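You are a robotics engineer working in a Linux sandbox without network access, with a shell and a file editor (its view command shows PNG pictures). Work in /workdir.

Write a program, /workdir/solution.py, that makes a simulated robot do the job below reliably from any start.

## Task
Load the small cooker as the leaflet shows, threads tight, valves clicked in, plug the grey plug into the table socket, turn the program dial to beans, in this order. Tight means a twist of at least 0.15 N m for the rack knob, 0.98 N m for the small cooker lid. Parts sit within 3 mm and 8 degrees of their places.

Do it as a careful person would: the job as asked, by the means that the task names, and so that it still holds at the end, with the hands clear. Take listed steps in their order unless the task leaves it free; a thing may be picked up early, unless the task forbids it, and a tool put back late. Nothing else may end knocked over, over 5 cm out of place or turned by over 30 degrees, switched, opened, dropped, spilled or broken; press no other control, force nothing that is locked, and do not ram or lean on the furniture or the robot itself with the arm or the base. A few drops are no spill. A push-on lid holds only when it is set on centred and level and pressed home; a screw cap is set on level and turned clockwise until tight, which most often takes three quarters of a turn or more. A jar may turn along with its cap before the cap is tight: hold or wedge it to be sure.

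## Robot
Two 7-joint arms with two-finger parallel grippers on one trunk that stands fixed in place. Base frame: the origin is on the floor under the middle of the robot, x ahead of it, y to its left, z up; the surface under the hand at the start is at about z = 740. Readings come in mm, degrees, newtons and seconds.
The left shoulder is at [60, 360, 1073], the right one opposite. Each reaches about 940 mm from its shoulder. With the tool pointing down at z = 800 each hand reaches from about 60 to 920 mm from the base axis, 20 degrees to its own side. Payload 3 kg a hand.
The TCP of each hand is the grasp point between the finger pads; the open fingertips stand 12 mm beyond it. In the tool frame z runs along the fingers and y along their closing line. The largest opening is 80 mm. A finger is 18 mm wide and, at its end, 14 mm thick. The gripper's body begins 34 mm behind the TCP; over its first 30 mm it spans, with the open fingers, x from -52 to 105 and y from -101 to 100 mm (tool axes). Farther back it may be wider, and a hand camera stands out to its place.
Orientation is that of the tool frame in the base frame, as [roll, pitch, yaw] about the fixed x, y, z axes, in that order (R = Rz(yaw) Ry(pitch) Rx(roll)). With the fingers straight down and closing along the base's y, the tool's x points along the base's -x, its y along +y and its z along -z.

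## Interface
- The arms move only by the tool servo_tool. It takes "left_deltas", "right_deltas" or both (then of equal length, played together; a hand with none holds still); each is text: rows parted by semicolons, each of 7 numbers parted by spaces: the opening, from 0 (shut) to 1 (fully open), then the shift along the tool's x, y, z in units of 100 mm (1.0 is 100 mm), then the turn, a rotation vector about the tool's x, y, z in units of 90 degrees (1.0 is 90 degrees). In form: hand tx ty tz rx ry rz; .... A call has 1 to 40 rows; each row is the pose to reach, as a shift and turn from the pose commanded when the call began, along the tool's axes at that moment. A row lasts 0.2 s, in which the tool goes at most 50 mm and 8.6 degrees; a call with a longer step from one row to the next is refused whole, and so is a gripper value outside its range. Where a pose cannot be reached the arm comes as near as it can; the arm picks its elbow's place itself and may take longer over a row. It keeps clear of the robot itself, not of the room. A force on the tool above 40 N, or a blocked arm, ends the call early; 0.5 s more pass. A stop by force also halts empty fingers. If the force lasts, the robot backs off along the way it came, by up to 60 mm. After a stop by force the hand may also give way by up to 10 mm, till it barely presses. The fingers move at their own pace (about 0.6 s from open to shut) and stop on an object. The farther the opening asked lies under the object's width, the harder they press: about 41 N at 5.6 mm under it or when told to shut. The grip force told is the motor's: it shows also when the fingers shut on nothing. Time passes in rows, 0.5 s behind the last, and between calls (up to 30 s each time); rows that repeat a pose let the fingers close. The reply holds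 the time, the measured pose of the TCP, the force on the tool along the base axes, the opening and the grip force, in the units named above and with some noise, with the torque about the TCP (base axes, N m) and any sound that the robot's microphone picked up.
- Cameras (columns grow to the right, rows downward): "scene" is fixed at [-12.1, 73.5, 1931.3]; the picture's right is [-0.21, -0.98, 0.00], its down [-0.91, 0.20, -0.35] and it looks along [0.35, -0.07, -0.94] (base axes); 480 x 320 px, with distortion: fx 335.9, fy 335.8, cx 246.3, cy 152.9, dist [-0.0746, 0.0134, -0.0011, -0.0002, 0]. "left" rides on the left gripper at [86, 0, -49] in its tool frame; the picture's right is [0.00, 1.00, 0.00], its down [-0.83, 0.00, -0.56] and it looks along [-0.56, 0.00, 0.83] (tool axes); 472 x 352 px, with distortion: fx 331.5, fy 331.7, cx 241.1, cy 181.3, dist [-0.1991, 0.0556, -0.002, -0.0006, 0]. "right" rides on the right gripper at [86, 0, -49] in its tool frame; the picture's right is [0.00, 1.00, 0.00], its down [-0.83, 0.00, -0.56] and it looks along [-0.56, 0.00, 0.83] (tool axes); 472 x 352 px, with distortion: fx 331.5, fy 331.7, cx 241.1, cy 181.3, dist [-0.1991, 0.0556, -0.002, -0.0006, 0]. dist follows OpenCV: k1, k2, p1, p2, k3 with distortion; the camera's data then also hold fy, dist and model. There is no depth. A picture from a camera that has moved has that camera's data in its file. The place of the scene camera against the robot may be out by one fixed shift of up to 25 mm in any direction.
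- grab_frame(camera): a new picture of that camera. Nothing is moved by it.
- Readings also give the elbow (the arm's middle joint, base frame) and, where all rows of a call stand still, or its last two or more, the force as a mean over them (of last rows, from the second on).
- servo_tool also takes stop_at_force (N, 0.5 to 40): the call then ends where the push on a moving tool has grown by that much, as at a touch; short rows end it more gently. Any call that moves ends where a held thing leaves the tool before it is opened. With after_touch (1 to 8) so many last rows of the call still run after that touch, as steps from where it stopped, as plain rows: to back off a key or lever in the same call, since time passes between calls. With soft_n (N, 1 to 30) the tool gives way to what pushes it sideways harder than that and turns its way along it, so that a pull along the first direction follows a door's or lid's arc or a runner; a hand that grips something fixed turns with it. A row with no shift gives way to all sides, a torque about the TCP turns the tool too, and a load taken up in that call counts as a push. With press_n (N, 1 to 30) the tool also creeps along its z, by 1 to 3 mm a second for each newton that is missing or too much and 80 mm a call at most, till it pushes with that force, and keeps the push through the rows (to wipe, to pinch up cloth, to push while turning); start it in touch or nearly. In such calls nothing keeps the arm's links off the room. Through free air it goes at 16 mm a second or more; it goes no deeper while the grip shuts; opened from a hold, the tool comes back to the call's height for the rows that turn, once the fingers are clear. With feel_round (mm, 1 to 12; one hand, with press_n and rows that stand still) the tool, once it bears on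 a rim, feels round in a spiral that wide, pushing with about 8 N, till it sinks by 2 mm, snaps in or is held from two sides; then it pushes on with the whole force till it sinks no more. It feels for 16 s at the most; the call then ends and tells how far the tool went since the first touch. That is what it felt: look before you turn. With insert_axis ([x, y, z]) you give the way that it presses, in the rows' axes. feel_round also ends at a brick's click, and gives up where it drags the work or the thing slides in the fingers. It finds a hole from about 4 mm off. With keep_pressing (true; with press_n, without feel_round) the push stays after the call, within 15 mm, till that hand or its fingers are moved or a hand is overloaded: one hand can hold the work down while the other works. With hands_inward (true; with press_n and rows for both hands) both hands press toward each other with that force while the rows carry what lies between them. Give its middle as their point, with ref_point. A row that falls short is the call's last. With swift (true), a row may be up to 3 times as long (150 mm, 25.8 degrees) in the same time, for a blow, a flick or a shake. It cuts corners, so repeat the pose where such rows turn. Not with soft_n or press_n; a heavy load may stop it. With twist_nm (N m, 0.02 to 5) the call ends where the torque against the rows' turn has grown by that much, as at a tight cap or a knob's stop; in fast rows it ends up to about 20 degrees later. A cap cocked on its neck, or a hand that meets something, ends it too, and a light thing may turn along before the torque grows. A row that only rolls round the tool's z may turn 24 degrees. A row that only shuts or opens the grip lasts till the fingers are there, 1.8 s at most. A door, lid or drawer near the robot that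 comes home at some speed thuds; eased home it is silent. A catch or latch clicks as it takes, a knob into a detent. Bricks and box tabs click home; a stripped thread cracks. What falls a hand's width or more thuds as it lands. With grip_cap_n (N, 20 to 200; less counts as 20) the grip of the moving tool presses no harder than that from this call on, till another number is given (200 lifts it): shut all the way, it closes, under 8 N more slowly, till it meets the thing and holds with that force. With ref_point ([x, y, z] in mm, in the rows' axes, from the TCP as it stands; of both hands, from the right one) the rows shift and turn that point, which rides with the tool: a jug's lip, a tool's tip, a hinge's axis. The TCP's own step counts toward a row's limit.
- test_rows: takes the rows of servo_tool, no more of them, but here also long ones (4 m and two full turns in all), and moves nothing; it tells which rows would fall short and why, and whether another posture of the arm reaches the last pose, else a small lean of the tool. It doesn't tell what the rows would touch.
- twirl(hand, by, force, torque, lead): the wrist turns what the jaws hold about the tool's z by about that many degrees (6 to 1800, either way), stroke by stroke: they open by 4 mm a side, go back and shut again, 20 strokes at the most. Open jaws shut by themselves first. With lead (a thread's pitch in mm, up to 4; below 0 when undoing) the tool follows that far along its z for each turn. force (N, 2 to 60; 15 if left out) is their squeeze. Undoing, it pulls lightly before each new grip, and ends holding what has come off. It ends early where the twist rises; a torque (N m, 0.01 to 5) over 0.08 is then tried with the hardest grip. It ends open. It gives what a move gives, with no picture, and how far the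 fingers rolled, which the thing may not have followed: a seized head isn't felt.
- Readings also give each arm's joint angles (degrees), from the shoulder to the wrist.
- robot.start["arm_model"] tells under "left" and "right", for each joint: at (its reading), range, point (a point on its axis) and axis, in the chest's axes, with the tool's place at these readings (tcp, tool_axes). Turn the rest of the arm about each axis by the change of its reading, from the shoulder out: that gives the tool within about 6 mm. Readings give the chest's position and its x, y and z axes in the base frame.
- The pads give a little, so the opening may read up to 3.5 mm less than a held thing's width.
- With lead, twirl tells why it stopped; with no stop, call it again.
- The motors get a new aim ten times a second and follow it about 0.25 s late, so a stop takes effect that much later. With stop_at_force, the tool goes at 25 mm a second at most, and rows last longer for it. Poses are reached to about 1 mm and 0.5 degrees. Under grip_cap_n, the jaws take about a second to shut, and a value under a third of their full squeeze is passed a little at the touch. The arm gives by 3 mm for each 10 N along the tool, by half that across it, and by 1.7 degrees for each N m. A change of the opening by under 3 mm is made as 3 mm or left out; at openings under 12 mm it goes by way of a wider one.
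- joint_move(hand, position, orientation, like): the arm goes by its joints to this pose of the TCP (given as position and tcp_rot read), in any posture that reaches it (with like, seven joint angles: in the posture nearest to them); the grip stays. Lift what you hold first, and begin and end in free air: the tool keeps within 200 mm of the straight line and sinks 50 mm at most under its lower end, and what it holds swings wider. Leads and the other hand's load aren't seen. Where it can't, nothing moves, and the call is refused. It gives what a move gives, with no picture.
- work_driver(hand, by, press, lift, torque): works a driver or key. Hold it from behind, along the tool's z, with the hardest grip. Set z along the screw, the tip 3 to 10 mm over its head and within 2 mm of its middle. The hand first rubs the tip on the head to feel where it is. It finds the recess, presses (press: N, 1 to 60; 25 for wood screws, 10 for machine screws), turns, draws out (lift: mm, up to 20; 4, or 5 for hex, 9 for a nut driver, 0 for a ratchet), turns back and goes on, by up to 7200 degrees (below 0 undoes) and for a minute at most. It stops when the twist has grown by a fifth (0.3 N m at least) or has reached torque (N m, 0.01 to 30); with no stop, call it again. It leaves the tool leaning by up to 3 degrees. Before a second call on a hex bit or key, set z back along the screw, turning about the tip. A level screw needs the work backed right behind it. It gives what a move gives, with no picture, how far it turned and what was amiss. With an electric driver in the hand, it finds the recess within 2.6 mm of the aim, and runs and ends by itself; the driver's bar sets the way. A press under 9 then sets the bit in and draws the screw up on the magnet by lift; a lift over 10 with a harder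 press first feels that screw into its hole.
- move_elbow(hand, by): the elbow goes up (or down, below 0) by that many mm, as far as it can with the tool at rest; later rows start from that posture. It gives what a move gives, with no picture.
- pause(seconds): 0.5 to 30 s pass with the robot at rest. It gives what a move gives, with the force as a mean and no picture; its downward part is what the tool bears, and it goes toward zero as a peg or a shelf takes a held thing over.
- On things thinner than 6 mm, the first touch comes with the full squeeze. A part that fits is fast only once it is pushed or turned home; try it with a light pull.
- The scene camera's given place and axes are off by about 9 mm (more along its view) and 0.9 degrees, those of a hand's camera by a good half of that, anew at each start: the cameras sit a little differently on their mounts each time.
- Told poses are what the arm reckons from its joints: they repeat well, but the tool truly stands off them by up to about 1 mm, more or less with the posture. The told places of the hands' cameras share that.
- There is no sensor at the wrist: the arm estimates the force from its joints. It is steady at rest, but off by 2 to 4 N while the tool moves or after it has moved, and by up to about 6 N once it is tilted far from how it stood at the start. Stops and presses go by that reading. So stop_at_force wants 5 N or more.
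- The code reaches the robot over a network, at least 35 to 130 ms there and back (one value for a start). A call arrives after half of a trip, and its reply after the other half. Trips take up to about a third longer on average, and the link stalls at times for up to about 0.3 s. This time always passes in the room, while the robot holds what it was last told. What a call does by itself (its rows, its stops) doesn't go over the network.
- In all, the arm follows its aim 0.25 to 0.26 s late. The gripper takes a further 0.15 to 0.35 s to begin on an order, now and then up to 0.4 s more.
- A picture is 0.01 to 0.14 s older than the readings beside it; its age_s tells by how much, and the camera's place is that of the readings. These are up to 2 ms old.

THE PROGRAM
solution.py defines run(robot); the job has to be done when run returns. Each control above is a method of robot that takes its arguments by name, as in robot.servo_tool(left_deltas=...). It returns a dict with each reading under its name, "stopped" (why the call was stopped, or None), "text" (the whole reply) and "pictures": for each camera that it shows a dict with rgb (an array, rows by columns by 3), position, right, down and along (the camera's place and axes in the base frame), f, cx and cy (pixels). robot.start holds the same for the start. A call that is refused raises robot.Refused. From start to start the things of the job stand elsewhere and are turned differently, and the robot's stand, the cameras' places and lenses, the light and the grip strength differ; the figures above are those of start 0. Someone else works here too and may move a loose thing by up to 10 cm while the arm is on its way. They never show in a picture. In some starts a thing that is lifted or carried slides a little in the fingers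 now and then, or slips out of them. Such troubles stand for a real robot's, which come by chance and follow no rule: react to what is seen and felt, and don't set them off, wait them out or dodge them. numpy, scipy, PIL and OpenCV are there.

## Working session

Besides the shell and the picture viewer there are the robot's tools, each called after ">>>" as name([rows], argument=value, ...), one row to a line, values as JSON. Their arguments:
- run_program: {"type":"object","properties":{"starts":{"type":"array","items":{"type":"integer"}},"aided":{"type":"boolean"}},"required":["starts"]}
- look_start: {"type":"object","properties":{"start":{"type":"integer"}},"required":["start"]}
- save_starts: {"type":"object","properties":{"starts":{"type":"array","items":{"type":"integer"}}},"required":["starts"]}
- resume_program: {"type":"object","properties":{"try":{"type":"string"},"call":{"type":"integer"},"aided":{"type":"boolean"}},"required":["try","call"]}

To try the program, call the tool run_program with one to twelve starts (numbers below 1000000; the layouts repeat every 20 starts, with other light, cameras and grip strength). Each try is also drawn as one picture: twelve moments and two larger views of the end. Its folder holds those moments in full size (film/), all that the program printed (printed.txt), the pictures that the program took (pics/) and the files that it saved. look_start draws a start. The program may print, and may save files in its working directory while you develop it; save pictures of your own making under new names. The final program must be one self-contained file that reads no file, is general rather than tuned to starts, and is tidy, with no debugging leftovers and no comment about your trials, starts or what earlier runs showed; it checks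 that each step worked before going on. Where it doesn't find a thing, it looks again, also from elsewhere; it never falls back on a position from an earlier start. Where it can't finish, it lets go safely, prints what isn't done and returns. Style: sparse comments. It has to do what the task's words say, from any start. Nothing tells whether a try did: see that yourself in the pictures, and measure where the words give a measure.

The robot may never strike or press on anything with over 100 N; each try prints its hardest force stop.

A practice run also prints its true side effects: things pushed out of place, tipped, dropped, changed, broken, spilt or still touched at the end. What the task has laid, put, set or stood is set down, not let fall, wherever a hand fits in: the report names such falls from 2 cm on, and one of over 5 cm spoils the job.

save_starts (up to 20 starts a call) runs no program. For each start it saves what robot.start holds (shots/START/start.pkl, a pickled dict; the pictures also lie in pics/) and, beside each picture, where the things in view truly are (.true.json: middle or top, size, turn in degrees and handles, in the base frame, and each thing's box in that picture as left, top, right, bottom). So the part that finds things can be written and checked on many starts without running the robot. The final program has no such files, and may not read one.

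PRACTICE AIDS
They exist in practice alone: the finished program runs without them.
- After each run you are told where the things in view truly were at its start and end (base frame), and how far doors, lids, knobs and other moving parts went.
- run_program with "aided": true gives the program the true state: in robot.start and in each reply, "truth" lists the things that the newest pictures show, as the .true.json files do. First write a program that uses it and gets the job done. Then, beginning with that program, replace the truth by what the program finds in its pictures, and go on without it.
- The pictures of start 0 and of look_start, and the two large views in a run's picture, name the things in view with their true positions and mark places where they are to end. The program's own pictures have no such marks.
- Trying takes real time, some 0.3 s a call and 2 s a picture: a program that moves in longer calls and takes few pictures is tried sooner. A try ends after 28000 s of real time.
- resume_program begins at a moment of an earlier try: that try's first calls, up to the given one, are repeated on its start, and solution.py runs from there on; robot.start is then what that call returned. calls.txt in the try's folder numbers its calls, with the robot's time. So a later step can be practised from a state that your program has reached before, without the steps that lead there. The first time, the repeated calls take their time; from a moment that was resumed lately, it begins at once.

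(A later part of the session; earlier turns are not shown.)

```bash
cd /workdir; for s in 73 74; do echo == $s; grep -E "^(STEP|DROP|LANDED|STUDY|SETTLED|PLAN|FAILURE|TAKE|Trace)|UNEVEN" runs/021_start$s/log.txt | cut -c1-150 | head -95; done
```

```text
== 73
STEP survey real 0 cpu 0
STEP knob real 171 cpu 68
PLAN knob left 5.6 [369.5  92.8 757. ] [310.  60. 757.] 0
DROP knob 240 4.500331004834226
   UNEVEN 0.88
STUDY knob True mid [230.1  82.9 755.3] lean 90 axis -11 true [232.0, 82.0, 754.0] 77.0 85
LANDED knob [232.0, 82.0, 754.0] 77.0 85
STEP knob real 220 cpu 72
PLAN knob right 8.1 [218.3  85.2 761. ] [280.   65.7 763.2] 56
STEP knob real 248 cpu 75
   UNEVEN 0.82
STUDY knob True mid [279.2  58.1 751.1] lean 180 axis 92 true [232.0, 82.0, 754.0] 77.0 85
PLAN knob right 7.6 [278.9  63.8 763.2] [298.  60. 761.] 34
   UNEVEN 0.95
STUDY knob True mid [308.7  61.  755.3] lean 90 axis 0 true [311.0, 59.0, 755.0] 91.0 87
PLAN knob left 5.5 [308.6  61.  757. ] [321.  60. 757.] 0
   UNEVEN 0.86
STUDY knob True mid [320.4  61.3 755.3] lean 90 axis -3 true [322.0, 60.0, 755.0] 90.0 87
PLAN knob left 5.3 [320.2  61.4 757. ] [321.   59.4 757. ] 0
   UNEVEN 0.99
STUDY knob True mid [320.   60.  755.3] lean 90 axis -3 true [322.0, 59.0, 755.0] 87.0 87
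PLAN knob left 5.3 [319.9  60.  757. ] [321.   59.5 757. ] 0
   UNEVEN 0.94
STUDY knob True mid [320.3  59.4 755.3] lean 90 axis -1 true [322.0, 59.0, 755.0] 87.0 87
PLAN knob left 5.3 [320.1  59.4 757. ] [321.   59.7 757. ] 0
   UNEVEN 0.99
STUDY knob True mid [319.8  60.1 755.3] lean 90 axis 1 true [322.0, 59.0, 755.0] 90.0 87
PLAN knob left 5.0 [319.6  60.1 757. ] [321.   60.1 757. ] 0
   UNEVEN 0.71
STUDY knob True mid [319.5  62.  755.3] lean 90 axis 0 true [322.0, 61.0, 755.0] 90.0 87
PLAN knob left 5.1 [319.3  62.  757. ] [321.  60. 757.] 0
   UNEVEN 0.93
STUDY knob True mid [318.7  60.7 755.3] lean 90 axis 1 true [321.0, 60.0, 755.0] 91.0 87
PLAN knob left 5.1 [318.6  60.7 757. ] [321.   60.2 757. ] 0
   UNEVEN 0.82
STUDY knob True mid [319.8  60.9 755.3] lean 90 axis -2 true [322.0, 59.0, 755.0] 91.0 87
PLAN knob left 5.3 [319.7  60.9 757. ] [321.   59.7 757. ] 0
   UNEVEN 0.88
STUDY knob True mid [318.9  60.2 755.3] lean 90 axis 0 true [321.0, 59.0, 755.0] 89.0 87
PLAN knob left 5.1 [318.8  60.2 757. ] [321.   60.1 757. ] 0
FAILURE the knob could not be picked up
STEP steam valve real 636 cpu 121
PLAN steam valve right 14.5 [382.5 -29.8 764. ] [310.  60. 764.] 55
PLAN steam valve left 5.0 [305.6  48.1 758.3] [310.  60. 758.] 15
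DROP steam valve 240 20.33115962645069
STUDY steam valve False true [303.0, 34.0, 13.0] -31.0 90
STUDY steam valve False true [303.0, 34.0, 13.0] -31.0 90
STUDY steam valve False true [303.0, 34.0, 13.0] -31.0 90
STUDY steam valve False true [303.0, 34.0, 13.0] -31.0 90
STUDY steam valve False true [303.0, 34.0, 13.0] -31.0 90
STUDY steam valve False true [303.0, 34.0, 13.0] -31.0 90
FAILURE the steam valve was not found
STEP steam valve real 822 cpu 140
STUDY steam valve False true [303.0, 34.0, 13.0] -31.0 90
STUDY steam valve False true [303.0, 34.0, 13.0] -31.0 90
STUDY steam valve False true [303.0, 34.0, 13.0] -31.0 90
STUDY steam valve False true [303.0, 34.0, 13.0] -31.0 90
STUDY steam valve False true [303.0, 34.0, 13.0] -31.0 90
FAILURE the steam valve was not found
STEP steam valve real 941 cpu 150
STUDY steam valve False true [303.0, 34.0, 13.0] -31.0 90
STUDY steam valve False true [303.0, 34.0, 13.0] -31.0 90
STUDY steam valve False true [303.0, 34.0, 13.0] -31.0 90
STUDY steam valve False true [303.0, 34.0, 13.0] -31.0 90
STUDY steam valve False true [303.0, 34.0, 13.0] -31.0 90
FAILURE the steam valve was not found
STEP drip cup real 1053 cpu 163
PLAN drip cup left 7.7 [ 321.5 -120.2  774. ] [790. 390. 774.] 0
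DROP drip cup 240 0.26840369649387963
   UNEVEN 0.31
STUDY drip cup True mid [789.3 362.  751.7] lean 90 axis 91 true [790.0, 363.0, 752.0] 0.0 90
LANDED drip cup [790.0, 363.0, 752.0] 0.0 90
STEP drip cup real 1097 cpu 169
STEP drip cup real 1097 cpu 169
   UNEVEN 0.31
STUDY drip cup True mid [789.3 362.3 751.7] lean 90 axis 91 true [790.0, 363.0, 752.0] 0.0 90
PLAN drip cup left 5.2 [789.2 363.8 761. ] [303.4  53.4 763. ] 33
   UNEVEN 0.65
STUDY drip cup True mid [308.7  61.5 759.8] lean 90 axis 139 true [309.0, 61.0, 761.0] -45.0 180
PLAN drip cup right 17.9 [307.6  62.5 761. ] [309.2  60.8 763. ] 56
   UNEVEN 0.41
STUDY drip cup True mid [308.6  60.1 759.8] lean 90 axis 135 true [309.0, 60.0, 760.0] 135.0 90
PLAN drip cup right 17.9 [307.5  61.2 761. ] [309.2  60.8 763. ] 56
   UNEVEN 0.00
STUDY drip cup True mid [310.6  60.4 761.5] lean 180 axis -138 true [311.0, 60.0, 761.0] -48.0 180
PLAN drip cup left 7.2 [303.7  54.1 763.9] [790. 392. 761.] 57
   UNEVEN 0.36
STUDY drip cup True mid [789.7 388.  751.7] lean 90 axis 89 true [791.0, 389.0, 752.0] -1.0 90
PLAN drip cup left 6.8 [789.7 389.5 761. ] [303.4  53.4 763. ] 33
   UNEVEN 0.67
STUDY drip cup True mid [310.3  60.1 759.8] lean 90 axis 140 true [311.0, 60.0, 761.0] -45.0 180
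PLAN drip cup right 17.8 [309.1  61.1 761. ] [309.2  60.8 763. ] 56
   UNEVEN 0.41
STUDY drip cup True mid [308.9  59.4 759.8] lean 90 axis 135 true [309.0, 60.0, 760.0] 135.0 90
PLAN drip cup right 17.8 [307.8  60.5 761. ] [309.2  60.8 763. ] 56
== 74
STEP survey real 0 cpu 0
STEP knob real 167 cpu 65
PLAN knob right 13.2 [316.8 -16.8 757. ] [310.   0. 757.] 15
DROP knob 240 16.102502834995892
   UNEVEN 1.25
STUDY knob True mid [288.3  11.7 751.1] lean 180 axis -84 true [289.0, 11.0, 751.0] 0.0 180
LANDED knob [289.0, 11.0, 751.0] 0.0 180
STEP knob real 219 cpu 68
STEP knob real 219 cpu 68
   UNEVEN 1.27
STUDY knob True mid [287.9  12.  751.1] lean 180 axis 94 true [289.0, 11.0, 751.0] 0.0 180
PLAN knob left 42.3 [284.2   7.6 763.2] [700. 402. 761.] 57
   UNEVEN 0.23
STUDY knob True mid [704.  393.  755.3] lean 90 axis -92 true [705.0, 391.0, 755.0] -3.0 88
PLAN knob left 1.9 [704.4 405.1 761. ] [700. 391. 761.] 33
   UNEVEN 0.26
STUDY knob True mid [698.4 378.3 755.3] lean 90 axis 87 true [700.0, 376.0, 755.0] -3.0 88
PLAN knob left 4.5 [698.9 390.1 761. ] [756. 454. 763.] 56
   UNEVEN 0.88
STUDY knob True mid [759.  452.5 751.1] lean 180 axis -93 true [700.0, 376.0, 755.0] -3.0 88
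PLAN knob left 4.3 [754.7 448.7 763.2] [700. 402. 761.] 34
   UNEVEN 0.28
STUDY knob True mid [702.9 386.6 755.3] lean 90 axis 89 true [704.0, 384.0, 755.0] 0.0 90
PLAN knob left 4.6 [703.1 398.5 761. ] [756. 454. 763.] 56
   UNEVEN 0.88
STUDY knob True mid [761.1 451.2 751.1] lean 180 axis 88 true [761.0, 448.0, 751.0] -174.0 180
PLAN knob left 4.2 [756.9 447.3 763.2] [700. 402. 761.] 34
   UNEVEN 0.28
STUDY knob True mid [696.3 392.8 755.3] lean 90 axis 89 true [697.0, 390.0, 755.0] 180.0 90
PLAN knob left 4.6 [696.5 404.7 761. ] [756. 454. 763.] 56
   UNEVEN 0.91
STUDY knob True mid [758.4 451.1 751.1] lean 180 axis 84 true [758.0, 448.0, 751.0] 97.0 180
PLAN knob left 4.3 [754.  447.5 763.2] [700. 402. 761.] 34
   UNEVEN 0.30
STUDY knob True mid [697.3 392.9 755.3] lean 90 axis 89 true [698.0, 390.0, 755.0] 180.0 90
PLAN knob left 4.5 [697.5 404.7 761. ] [756. 454. 763.] 56
   UNEVEN 0.85
STUDY knob True mid [760.6 449.  751.1] lean 180 axis 85 true [760.0, 446.0, 751.0] 3.0 180
PLAN knob left 4.3 [756.2 445.4 763.3] [700. 402. 761.] 34
FAILURE the knob could not be picked up
STEP steam valve real 589 cpu 109
PLAN steam valve right 15.0 [251.2 226.  758. ] [310.   0. 758.] 0
DROP steam valve 240 14.131671970757601
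   UNEVEN 0.03
STUDY steam valve True mid [189.9  -4.4 752.1] lean 0 axis 0 true [190.0, -4.0, 752.0] -16.0 0
LANDED steam valve [190.0, -4.0, 752.0] -16.0 0
STEP steam valve real 639 cpu 114
PLAN steam valve left 3.5 [188.5 -11.8 763. ] [700. 401. 761.] 57
TAKE FAILED
STEP steam valve real 672 cpu 117
   UNEVEN 0.09
STUDY steam valve True mid [190.1  -4.7 752.1] lean 0 axis 0 true [190.0, -4.0, 752.0] -16.0 0
PLAN steam valve left 5.4 [190.1  -4.7 758. ] [700. 390. 758.] 15
SETTLED steam valve [779.0, 379.0, 752.0] 180
STEP drip cup real 719 cpu 122
PLAN drip cup left 35.5 [ 370.5 -254.6  774. ] [700. 390. 774.] 0
DROP drip cup 240 4.492174499680596
   UNEVEN 0.26
STUDY drip cup True mid [724.3 481.4 751.7] lean 90 axis 48 true [726.0, 480.0, 752.0] 138.0 90
LANDED drip cup [726.0, 480.0, 752.0] 138.0 90
STEP drip cup real 777 cpu 133
PLAN drip cup left 4.1 [722.6 479.6 761. ] [700.  399.3 763.9] 33
STEP drip cup real 806 cpu 134
   UNEVEN 0.91
STUDY drip cup True mid [698.6 392.4 761.5] lean 0 axis 0 true [700.0, 390.0, 761.0] 180.0 0
PLAN drip cup left 1.8 [698.6 392.4 774. ] [700. 390. 774.] 0
SETTLED drip cup [699.0, 389.0, 761.0] 0
STEP float valve real 841 cpu 138
PLAN float valve right 13.9 [231.8 -70.8 755.8] [273.4 -23.4 862. ] 25
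TAKE FAILED
PLAN float valve left 19.9 [231.8 -70.8 755.8] [273.4 -36.6 862. ] 25
TAKE FAILED
PLAN float valve left 8.4 [226.8 -71.  754. ] [275. -30. 754.] 0
PLAN float valve right 6.1 [269.7 -29.2 755.2] [ 466.6 -276.6  862. ] 35
DROP float valve 240 14.411351569709737
LANDED float valve [453.0, -262.0, 747.0] 54.0 91
STEP float valve real 957 cpu 147
PLAN float valve right 205.8 [ 448.6 -263.5  755.1] [ 310.  -214.   755.1] 20
PLAN float valve left 13.9 [ 297.3 -211.   755.5] [273.4 -36.6 862. ] 20
FAILURE the right hand found no way there
STEP plug real 994 cpu 151
PLAN plug right 3.7 [ 578.3 -492.1  758. ] [ 574.  -492.   792.8] 35
DROP plug 110 8.358367641136484
LANDED plug [602.0, -487.0, 752.0] -82.0 90
STEP plug real 1021 cpu 154
PLAN plug right 3.7 [ 595.7 -486.3  758. ] [ 574.  -492.   792.8] 35
DROP plug 110 4.0080124905646475
LANDED plug [585.0, -496.0, 752.0] -90.0 90
```

```bash
cd /workdir; wc -l src/*.py; ls dev; ls runs | tail -20; cat dev/build.sh; cat dev/lg.sh
```

```text
  268 src/a_geometry.py
  336 src/b_arm.py
  141 src/c_models.py
  194 src/c_picture.py
  170 src/c_sight.py
  181 src/c_watch.py
  186 src/d_plan.py
  536 src/e_job.py
 2012 total
build.sh
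crop.py
drop.py
e1.py
e2.py
e3.py
e4.py
e5.py
e6.py
e7.py
e8.py
ed.py
fit0.py
hooks.py
kin.py
kin2.py
lg.sh
lib0.py
lib1.py
mont.py
offline.py
ov.py
p1.py
s1.py
t1.py
t10.py
t11.py
t12.py
t13.py
t14.py
t15.py
t16.py
t2.py
t20.py
t21.py
t22.py
t3.py
t30.py
t4.py
t5.py
t6.py
t7.py
t8.py
t9.py
tr.py
v1.py
v10.py
v2.py
v3.py
v4.py
v5.py
v6.py
v7.py
v8.py
v9.py
vis0.py
vlib.py
x1.py
x2.py
017_start63
017_start64
017_start65
017_start66
018_start61
019_start57
020_start57
020_start59
020_start60
020_start66
020_start67
020_start68
020_start69
020_start70
020_start71
020_start72
021_start73
021_start74
021_start75
021_start76
#!/bin/bash
cd /workdir; cat src/[a-z]_*.py "$@" > solution.py; python -m py_compile solution.py && wc -l solution.py
#!/bin/bash
sed -e 's/; the commanded pose.*//' -e 's/servo_ //' -e 's/the force on the tool changed by as much as was asked/FORCE/' -e "s/'insert_axis': \[[^]]*\]//" -e 's/, /,/g' -e 's/(\(left\|right\) hand)//' /workdir/runs/$1/log.txt | cut -c1-${2:-300}
```

```bash
cd /workdir; cat src/e_job.py
```

```text
# Heights over the cooker's foot at which the stacked parts sit.
SEATED = {'pot': 60, 'rack': 63, 'bean pan': 79, 'rice pan': 121, 'knob': 163, 'lid': 186}
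SMALL = ('knob', 'steam valve', 'float valve', 'drip cup')
BEANS = 90


class Handler:
    """Picks parts up, carries them and sets them down."""

    def __init__(self, robot):
        self.link, self.world = Link(robot), World(robot=np.eye(4))
        self.arms = [Arm(self.link, side, self.world) for side in ('left', 'right')]
        self.arms[0].partner, self.arms[1].partner = self.arms[::-1]
        self.sight = Sight(self.link, self.arms, self.world)
        self.done, self.shunned, self.last_seen = [], [], {}

    def loose(self):
        return [name for name in GRIPS if name not in self.done]

    def easiest(self, arm, name, poses, gap):
        return poses[np.argmin(tool_costs(self.world, arm, name, poses, gap, raised) + [arm.off(T) / 100 for T in poses])]

    def fetch(self, errand):
        """Picks the part up with a grip that serves for the errand; returns the plan."""
        name = errand.name
        for _ in range(10):
            if name not in self.world:
                self.sight.search(name, self.last_seen.get(name))
            if name in SIDES and lean_of(self.world[name]) > 45:
                self.stand_up(name)
                continue
            plan = make_plan(self.world, self.arms, errand, self.shunned)
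            if (plan is None or plan.cost > 32) and self.make_room(errand, plan):
                continue
            if plan is None:
                raise Failed('there is no way to take the %s' % name)
            if self.take(name, plan):
                return plan
        raise Failed('the %s could not be picked up' % name)

    def approach(self, plan):
        plan.arm.partner.park()
        plan.arm.opening = plan.grip.opening
        if plan.arm.travel(plan.path[0], plan.path[1:]):
            return True
        self.shunned.append(plan)
        return False

    def take(self, name, plan):
        """Grips and lifts the part; tells whether that worked."""
        arm, grip = plan.arm, plan.grip
        expected = plan.take @ inverse(grip.tool)
        self.last_seen[name] = place = middle_of(name, expected)
        if not self.approach(plan):
            return False
        if not self.sight.follow_up([self.sight.look(arm)], name):
            self.sight.search(name, place)
            if apart(aligned(name, self.world[name], expected), expected) > 12 or not self.approach(plan):
                return False
        take = aligned(name, self.world[name], expected) @ grip.tool
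        if apart(take, plan.take) > 30 or self.world.room_at([take], hand_points(grip.opening), [name], floor=15)[0] < 0:
            return False
        arm.line(backed(take, 32))
        near = backed(take, 5)
        arm.play(between(arm.pose, near, 5, 7) + between(near, take, 1, 7) + [take], stop_at_force=9)
        if arm.off(take) < 5:
            arm.jaws(0, grip_cap_n=25 if name == 'drip cup' else 200)
        if abs(arm.gap - grip.width) > 2.5:
            arm.jaws(grip.opening)
            arm.line(backed(take, 70), 20)
            self.shunned.append(plan)
            self.sight.review(place, self.loose())
            return False
        missed = inverse(arm.pose) @ take
        arm.in_hand = shift(missed[0, 3], 0, missed[2, 3]) @ turn(y=rotvec_of(missed)[1]) @ inverse(grip.tool)
        arm.load, arm.width = name, arm.gap
        del self.world[name]
        arm.trail = [arm.pose] + way_out(self.world, arm)
        if arm.play(arm.trail[1:])['stopped']:
            raise Failed('the %s could not be lifted' % name)
        return True

    def let_go(self, arm, wider=14, upward=False):
        name, resting = arm.load, arm.load_pose
        arm.jaws(arm.gap + wider)
        arm.load, self.world[name] = None, resting
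        self.last_seen[name] = middle_of(name, resting)
        ends = [way(arm.pose, hover_of(name)) for way in (backed, raised)]
        arm.line(ends[1 if upward else np.argmin(arm.strains(ends) + (0, 2))], 25)

    def set_down(self, arm, trail):
        """Follows the trail down till the load rests, and lets go of it."""
        name = arm.load
        arm.bring(trail[0], trail[-1:])
        arm.play(stations(trail + [raised(trail[-1], -2)], 4, 4), stop_at_force=7)
        arm.line(raised(arm.pose, 1.5))
        self.let_go(arm)
        self.world[name] = trail[-1] @ arm.in_hand
        self.sight.follow_up([self.sight.look(arm)], name)

    def move_aside(self, name, plan):
        if self.take(name, plan):
            self.set_down(plan.arm, [raised(plan.leave, 35), plan.leave])

    def stand_up(self, name):
        """Tips a toppled part a quarter turn nearer to standing or, where that is awkward, moves it into the open."""
        T = self.world[name]
        as_it_is = put_at(T, UP * (T[2, 3] - TABLE))
        tip, move = (make_plan(self.world, self.arms, Errand(
            name, free_spots(self.world, self.sight.outline, name, rest), TOPPLED_GRIPS[name]), self.shunned)
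            for rest in (np.eye(4) if lies(T) else SIDES[name][0], as_it_is))
        plan = tip if tip and (move is None or tip.cost < max(45, move.cost + 20)) else move
        if plan is None:
            raise Failed('the %s cannot be stood up' % name)
        self.move_aside(name, plan)
        self.world.pop(name, None)

    def make_room(self, errand, direct):
        """Moves the part to a spot from which it is easier to take, or else a neighbour out of its way."""
        name, world = errand.name, self.world
        if name not in LOOSE_GRIPS:
            return False
        tries = 0
        for spot in free_spots(world, self.sight.outline, name):
            later = make_plan(World(world, **{name: spot}), self.arms, errand)
            if later and later.cost < 28:
                plan = make_plan(world, self.arms, Errand(name, spins(name, spot), LOOSE_GRIPS[name]), self.shunned)
                if plan and plan.cost < (direct.cost - 10 if direct else 1000):
                    self.move_aside(name, plan)
                    return True
                tries += 1
                if tries == 3:
                    break
        here = place_of(world[name])
        neighbours = [other for other in SMALL if other in world and other in self.loose() and other != name]
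        for other in sorted(neighbours, key=lambda other: norm(place_of(world[other]) - here)) if direct is None else ():
            if norm(place_of(world[other]) - here) < 160:
                spots = [T for T in free_spots(world, self.sight.outline, other) if norm(place_of(T) - here) > 180]
                plan = make_plan(world, self.arms, Errand(other, spots, LOOSE_GRIPS[other]), self.shunned) if spots else None
                if plan:
                    self.move_aside(other, plan)
                    return True
        return False

    def recover(self):
        """Empties the hands after a failure, putting a load back where it was taken from."""
        for arm in self.arms:
            if arm.load and arm.opening == 0:
                arm.width = 0
                arm.jaws(0)
            if arm.holding:
                name = arm.load
                self.set_down(arm, arm.trail[::-1])
                if name in SIDES:
                    self.world.pop(name, None)
            elif arm.load:
                self.last_seen[arm.load], arm.load = middle_of(arm.load, arm.load_pose), None
                arm.jaws(60)
                arm.line(raised(arm.pose, 60))


class Job(Handler):
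    def seat(self, name):
        return self.world['cooker'] @ shift(z=SEATED[name])

    def over(self, name, below):
        return put_at(self.seat(name), vec(*self.world[below][:2, 3], self.seat(name)[2, 3]))

    def bring(self, name, goal, entry, way=DOWN, twist=0):
        """Fetches the part and holds it entry mm short of goal; returns the arm and the tool's pose at the goal."""
        plan = self.fetch(Errand(name, spins(name, goal), GRIPS[name], entry + 25, twist))
        arm = plan.arm
        home = plan.leave @ inverse(arm.in_hand @ plan.grip.tool)
        if not arm.travel(shift(*-way * (entry + 25)) @ home, [home, home @ turn(z=twist)]):
            self.shunned.append(plan)
            raise Failed('there is no way to carry the %s' % name)
        arm.go(shift(*-way * entry) @ home)
        return arm, home

    def insert(self, arm, home, slack, width, force=8, way=DOWN):
        """Moves the load till it bears within slack of home, feeling round where it lands on an edge."""
        entry = arm.pose
        for _ in range(3):
            arm.touch(way * (arm.short_of(home, way) + 8), force)
            if arm.short_of(home, way) >= slack:
                arm.feel(way, 10, width)
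            if -5.5 < arm.short_of(home, way) < slack:
                return
            if norm(rotvec_of(inverse(entry) @ arm.pose)) > 6:
                break
        arm.line(shift(*way * arm.short_of(entry, way)) @ arm.pose, 10)
        raise Failed('the %s does not go in' % arm.load)

    def confirm(self, arm, name, goal, tolerance=7):
        """Checks by eye that the part is at goal. One that cannot be made out counts as there if it is nowhere else."""
        self.world[name], target = goal, middle_of(name, goal)

        def there():
            return norm(middle_of(name, self.world[name]) - target) < tolerance

        pictures = []
        if name in SEATED and name != 'lid':
            seen = self.sight.gauge(arm, name)
        else:
            pictures.append(self.sight.look(arm))
            seen = self.sight.refit(pictures, name, goal, AFLOAT)
        if seen and there():
            return
        pictures += self.sight.inspect(target, 200 + MODELS[name].size, slants=(5, 25), arm=arm)
        if not self.sight.refit(pictures, name, goal, AFLOAT):
            try:
                self.sight.search(name, target)
            except Failed:
                self.world[name] = goal
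        if not there():
            raise Failed('the %s is not in its place' % name)

    def check_cooker(self):
        """Looks at the cooker from both sides and follows it, with what is in it, if it has moved."""
        before, pictures = self.world['cooker'], []
        for holder in (CUP_HOLDER, SPOON_HOLDER):
            target = place_of(before @ holder)
            outward = bearing(target - place_of(before))
            pictures += self.sight.inspect(target * .5 + place_of(before @ shift(z=240)) * .5, 300, 1,
                                           outward + 180 + vec(-25, 0, 25), (20, 30))
        riders = {name: inverse(before) @ self.world[name] for name in ['cooker', 'dial', *self.done]
                  if name in self.world and name != 'plug'}
        if not self.sight.refit(pictures, 'cooker', before):
            top = 'lid' if 'lid' in riders else 'cooker'
            rate, found = locate(pictures, top, self.world.without(*riders), self.sight.outline,
                                 place_of(before), SEATED.get(top, 0))
            if rate > .3:
                self.world.update({name: found @ inverse(riders[top]) @ T for name, T in riders.items()})
                self.sight.refit(pictures, 'cooker', self.world['cooker'])
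        self.world.update({name: self.world['cooker'] @ T for name, T in riders.items()})
        return pictures

    def load_pot(self):
        """The fingers do not fit between pot and cooker, so it sinks the last bit alone."""
        arm, home = self.bring('pot', raised(self.seat('pot'), 12), 126)
        self.insert(arm, home, 8, 6, 10)
        arm.line(raised(arm.pose, 1.5))
        self.let_go(arm, 30)
        self.confirm(arm, 'pot', self.seat('pot'))
        self.centre_pot(arm)

    def centre_pot(self, arm):
        """Pushes the pot to the middle of the cooker by its rim, if it stands aside."""
        middle = aim = place_of(self.seat('pot'))
        for pushes in range(4):
            off = (place_of(self.world['pot']) - middle) * vec(1, 1, 0)
            if norm(off) < 1.4:
                return
            aim = aim - off * .5 * (pushes > 0)
            arm.opening = 30
            ends = [shift(*(aim + unit(off) * 85 + UP * 146)) @ pointing(bearing(off) + side) for side in both(90)]
            end = self.easiest(arm, 'pot', ends, 30)
            start = shift(*unit(off) * 11) @ end
            if not arm.travel(raised(start, 35), [start]):
                return
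            arm.play(stations([arm.pose, start], 10) + between(start, end, 2, 5) + [end] * 2)
            arm.line(end)
            arm.play([start, raised(start, 20), raised(start, 45)])
            self.move_stack(-off, ['pot'])
            if not self.sight.gauge(arm, 'pot'):
                return

    def move_stack(self, way, more=()):
        for name in ('rack', 'bean pan', 'rice pan', 'knob', *more):
            if name in self.world and norm(place_of(self.world[name])[:2] - place_of(self.world['cooker'])[:2]) < 20:
                self.world[name] = shift(*way) @ self.world[name]

    def middle(self):
        return (place_of(self.world['pot']) + place_of(self.world['cooker'])) / 2 * vec(1, 1, 0)

    def load_rack(self):
        goal = put_at(self.seat('rack'), self.middle() + UP * self.seat('rack')[2, 3]) @ turn(z=34)
        arm, home = self.bring('rack', goal, 150)
        self.insert(arm, home, 6, 3)
        self.let_go(arm, 30)
        self.confirm(arm, 'rack', goal, 6)

    def load_pan(self, name, below):
        """The hand reaches no deeper than the upper pan's place; the lower pan slides down the post from there."""
        arm, home = self.bring(name, raised(self.over('rice pan', below), 2), 84)
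        self.insert(arm, home, 6, 5)
        self.let_go(arm, 25)
        self.confirm(arm, name, self.over(name, below))

    def screw_knob(self):
        goal = self.over('knob', 'rice pan')
        arm, home = self.bring('knob', goal, 18)
        self.insert(arm, home, 8, 3, 6)
        start = arm.pose[2, 3]
        for turns in range(1, 12):
            reply = self.link.call('twirl', hand=arm.side, by=360, force=20, torque=.25, lead=1)
            arm.opening, tight = arm.gap, 'twist' in (reply['stopped'] or '')
            if tight:
                break
            arm.line(upright_at(self.middle() + UP * max(start - turns, home[2, 3]), arm.pose), 2)
        if not tight or turns < 5:
            self.unscrew_knob(arm)
            raise Failed('the knob does not screw down')
        self.let_go(arm)
        self.confirm(arm, 'knob', goal)

    def unscrew_knob(self, arm):
        for _ in range(4):
            self.link.call('twirl', hand=arm.side, by=-1800, force=20, lead=-1)
            if arm.gap < arm.width + 4:
                arm.opening = 0
                return
        self.let_go(arm)

    def centre_stack(self):
        """Loading may have shifted the pot in the cooker and the rack in the pot."""
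        arm = min(self.arms, key=lambda arm: norm(place_of(arm.pose) - place_of(self.seat('knob'))))
        if not self.sight.gauge(arm, 'knob'):
            return
        self.centre_pot(arm)
        self.centre_rack(arm)
        pot, knob, cooker = (self.world[name][:2, 3] for name in ('pot', 'knob', 'cooker'))
        if max(norm(pot - cooker), norm(knob - cooker), norm(knob - pot)) > 2.8:
            raise Failed('the pot and the rack are not in the middle')

    def centre_rack(self, arm):
        """Lifts the rack a little by its knob and sets it in the middle, if it stands aside."""
        tools = [S @ GRIPS['knob'][0].tool for S in ROUND]
        grip = self.easiest(arm, 'knob', [self.seat('knob') @ tool for tool in tools], 45)
        aim = self.middle()
        for moves in range(4):
            knob = place_of(self.world['knob']) * vec(1, 1, 0)
            off = knob - self.middle()
            grip, arm.opening = put_at(grip, knob + UP * grip[2, 3]), 45
            if norm(off) < 1.5 or not arm.travel(raised(grip, 40), [grip]):
                return
            aim = aim - off * .5 * (moves > 0)
            arm.go(raised(grip, 15))
            arm.line(grip, 4, stop_at_force=9)
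            arm.jaws(0, grip_cap_n=30)
            moved = shift(*(aim - knob)) @ grip
            arm.play(stations([grip, raised(grip, 11), raised(grip, 11), raised(moved, 11), raised(moved, 11), moved], 2)
                     + [moved] * 2)
            arm.jaws(45, grip_cap_n=200)
            arm.line(raised(moved, 50), 15)
            self.move_stack(-off)
            if not self.sight.gauge(arm, 'knob'):
                return

    def lock_lid(self):
        arm, home = self.bring('lid', self.seat('lid') @ turn(z=-54), 22, twist=66)
        self.insert(arm, home, 5, 5, 14)
        axis, begun, twists = shift(*place_of(self.world['cooker'])), arm.pose, []

        def swivel(angle, **options):
            """Turns the lid clockwise and yields to the side, so that the cooker is not dragged along."""
            relief, start = arm.reading('contact_force') * vec(.11, .11, 0), arm.pose
            rows = [shift(*relief * f) @ about(axis, turn(z=-angle * f), start)
                    for f in np.linspace(0, 1, int(abs(angle)) // 3 + 2)[1:]]
            arm.play(rows + rows[-1:] * 3, **options)
            return -heading_change(begun, arm.pose)

        for stroke in (9, 12, 12, 7, 5, 5, 4, 3, 3, 3, 3):
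            turned = swivel(stroke, press_n=26)
            twists.append(arm.reading('moment')[2])
            if np.mean(twists[-2:]) > 1.33:
                break
        if turned < 38 or np.mean(sorted(twists)[-2:]) < 1.15:
            for _ in range(4):
                swivel(-(turned + 8) / 4)
            raise Failed('the lid does not lock')
        self.let_go(arm, 30)
        self.confirm(arm, 'lid', self.seat('lid') @ turn(z=-90))
        self.sight.refit(self.check_cooker(), 'lid', self.world['lid'], SETTLED)

    def try_sideways(self, arm):
        """A valve that has slid up in the fingers only seems to be in its hole; one that is in resists a push."""
        start = raised(arm.pose, 1)
        arm.line(start)
        held = arm.line(start @ shift(y=5), .8, stop_at_force=5)['stopped']
        arm.line(start if held else raised(start, 15))
        if not held:
            raise Failed('the %s does not go in' % arm.load)

    def fit_valve(self, name, goal, entry):
        clicks = self.link.clicks
        arm, home = self.bring(name, raised(goal, 4), entry)
        self.insert(arm, home, 3, 4, 6)
        if name == 'steam valve':
            arm.press(DOWN, 22, 5)
        elif self.link.clicks == clicks:
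            self.try_sideways(arm)
        self.let_go(arm, 13, upward=True)
        self.confirm(arm, name, goal, 10)
        tops = [put_at(goal, place_of(self.world[name])) @ S @ shift(0, 7, 36) @ pointing() for S in ROUND]
        top = self.easiest(arm, name, tops, 0)
        for force in (22, 30):
            if self.link.clicks > clicks:
                return
            arm.opening = 0
            arm.bring(raised(top, 30), [top])
            arm.go(raised(top, 10))
            arm.touch(DOWN * 16, 6)
            arm.press(DOWN, force, 5)
            arm.line(raised(arm.pose, 70), 25)
            self.confirm(arm, name, goal)
        if self.link.clicks == clicks:
            raise Failed('the %s does not click in' % name)

    def stow_cup(self):
        goal = self.world['cooker'] @ CUP_HOLDER @ shift(z=-20)
        arm, home = self.bring('drip cup', goal, 28)
        self.insert(arm, home, 8, 4, 6)
        self.let_go(arm)
        self.confirm(arm, 'drip cup', goal, 5)

    def stow_spoon(self):
        """Dragged over the holder the spoon would turn in the fingers, so the slot is sought by single touches."""
        goal = self.world['cooker'] @ SPOON_HOLDER @ shift(z=-45)
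        arm, home = self.bring('spoon', goal, 53)
        for aside in (0, 2.2, -2.2, 4.4, -4.4, 6.6, -6.6):
            arm.go(raised(shift(*goal[:3, 0] * aside) @ home, 53))
            if not arm.touch(DOWN * 18, 6):
                arm.touch(DOWN * 43, 8)
            if -5.5 < arm.short_of(home, DOWN) < 10:
                self.let_go(arm)
                return self.confirm(arm, 'spoon', goal, 5)
            arm.line(raised(arm.pose, 53 - arm.short_of(home, DOWN)), 10)
        raise Failed('the spoon does not go in')

    def plug_in(self):
        if 'socket' not in self.world:
            self.sight.search('socket')
        socket = self.world['socket']
        pictures = self.sight.inspect(place_of(socket @ shift(z=45)), 220, 2, bearing(socket[:3, 0]) + vec(-30, 0, 30), (48, 58))
        if not self.sight.follow_up(pictures, 'socket'):
            raise Failed('the socket was not found')
        goal, way = self.world['socket'] @ shift(-3, 0, 34.8), self.world['socket'][:3, 0]
        clicks = self.link.clicks
        arm, home = self.bring('plug', goal, 26, way)
        self.insert(arm, home, 15, 3, 7, way)
        for force in (28, 30, 30):
            if self.link.clicks == clicks:
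                arm.press(way, force)
        if self.link.clicks == clicks:
            arm.line(shift(*-way * 30) @ arm.pose, 10)
            raise Failed('the plug does not go home')
        self.let_go(arm, 18)
        self.confirm(arm, 'plug', goal)

    def set_dial(self):
        pivot = self.world['cooker'] @ DIAL

        def tool(roll, back=0):
            return pivot @ turn(x=roll) @ shift(-20 - back) @ pointing(180, -75)

        onward = [tool(-48), tool(0), tool(45)]
        for arm in sorted(self.arms, key=lambda arm: arm.chain.best_postures(np.array([onward]), self.world)[1][0]):
            arm.partner.park()
            arm.opening = 55
            if arm.travel(tool(0, 50), onward):
                break
        else:
            raise Failed('the dial is out of reach')
        for _ in range(6):
            angle = self.sight.dial_angle(self.sight.look(arm))
            if angle > BEANS - 3.5:
                return
            roll = (angle + 55) % 90 - 55
            arm.opening = 55 if round((angle - roll) / 90) % 2 else 36
            arm.go(tool(roll, 26))
            arm.line(tool(roll), 5, stop_at_force=8)
            arm.jaws(0, grip_cap_n=20)
            roll = min(45, roll + BEANS + 4 - angle)
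            arm.line(tool(roll), 5, 5)
            arm.jaws(arm.gap + 20)
            arm.line(tool(roll, 26), 10)
            arm.go(tool(0, 50))
        raise Failed('the dial does not reach beans')

    def steps(self):
        world = self.world
        return {
            'pot': self.load_pot,
            'rack': self.load_rack,
            'bean pan': lambda: self.load_pan('bean pan', 'rack'),
            'rice pan': lambda: self.load_pan('rice pan', 'bean pan'),
            'knob': self.screw_knob,
            'centring': self.centre_stack,
            'lid': self.lock_lid,
            'steam valve': lambda: self.fit_valve('steam valve', world['lid'] @ STEAM_PIN @ shift(z=-11.8), 14),
            'float valve': lambda: self.fit_valve('float valve', world['lid'] @ FLOAT_SEAT @ shift(z=-10.5), 12),
            'drip cup': self.stow_cup,
            'spoon': self.stow_spoon,
            'plug': self.plug_in,
            'dial': self.set_dial,
        }

    def attempt(self, name, step):
        for tries in range(1, 6):
            try:
                if tries > 1 and self.sight.outline is not None:
                    self.recover()
                    self.check_cooker()
                return step()
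            except Failed:
                if tries == 5:
                    raise

    def withdraw(self, arm):
        """Sets down whatever the hand still holds and takes the hand away."""
        if arm.holding:
            arm.touch(DOWN * (arm.pose[2, 3] - TABLE))
            self.let_go(arm)
        arm.travel(raised(arm.pose, max(0, 1100 - arm.pose[2, 3])))

    def run(self):
        steps = self.steps()
        try:
            self.attempt('survey', self.sight.survey)
            for name, step in steps.items():
                self.attempt(name, step)
                self.done.append(name)
        except Failed as failure:
            print('Stopped, as %s. Not done: %s.' % (failure, ', '.join(name for name in steps if name not in self.done)))
        for tidy_up in [self.recover] + [lambda arm=arm: self.withdraw(arm) for arm in self.arms]:
            try:
                tidy_up()
            except Failed as failure:
                print('While clearing the hands:', failure)


def run(robot):
    Job(robot).run()
```

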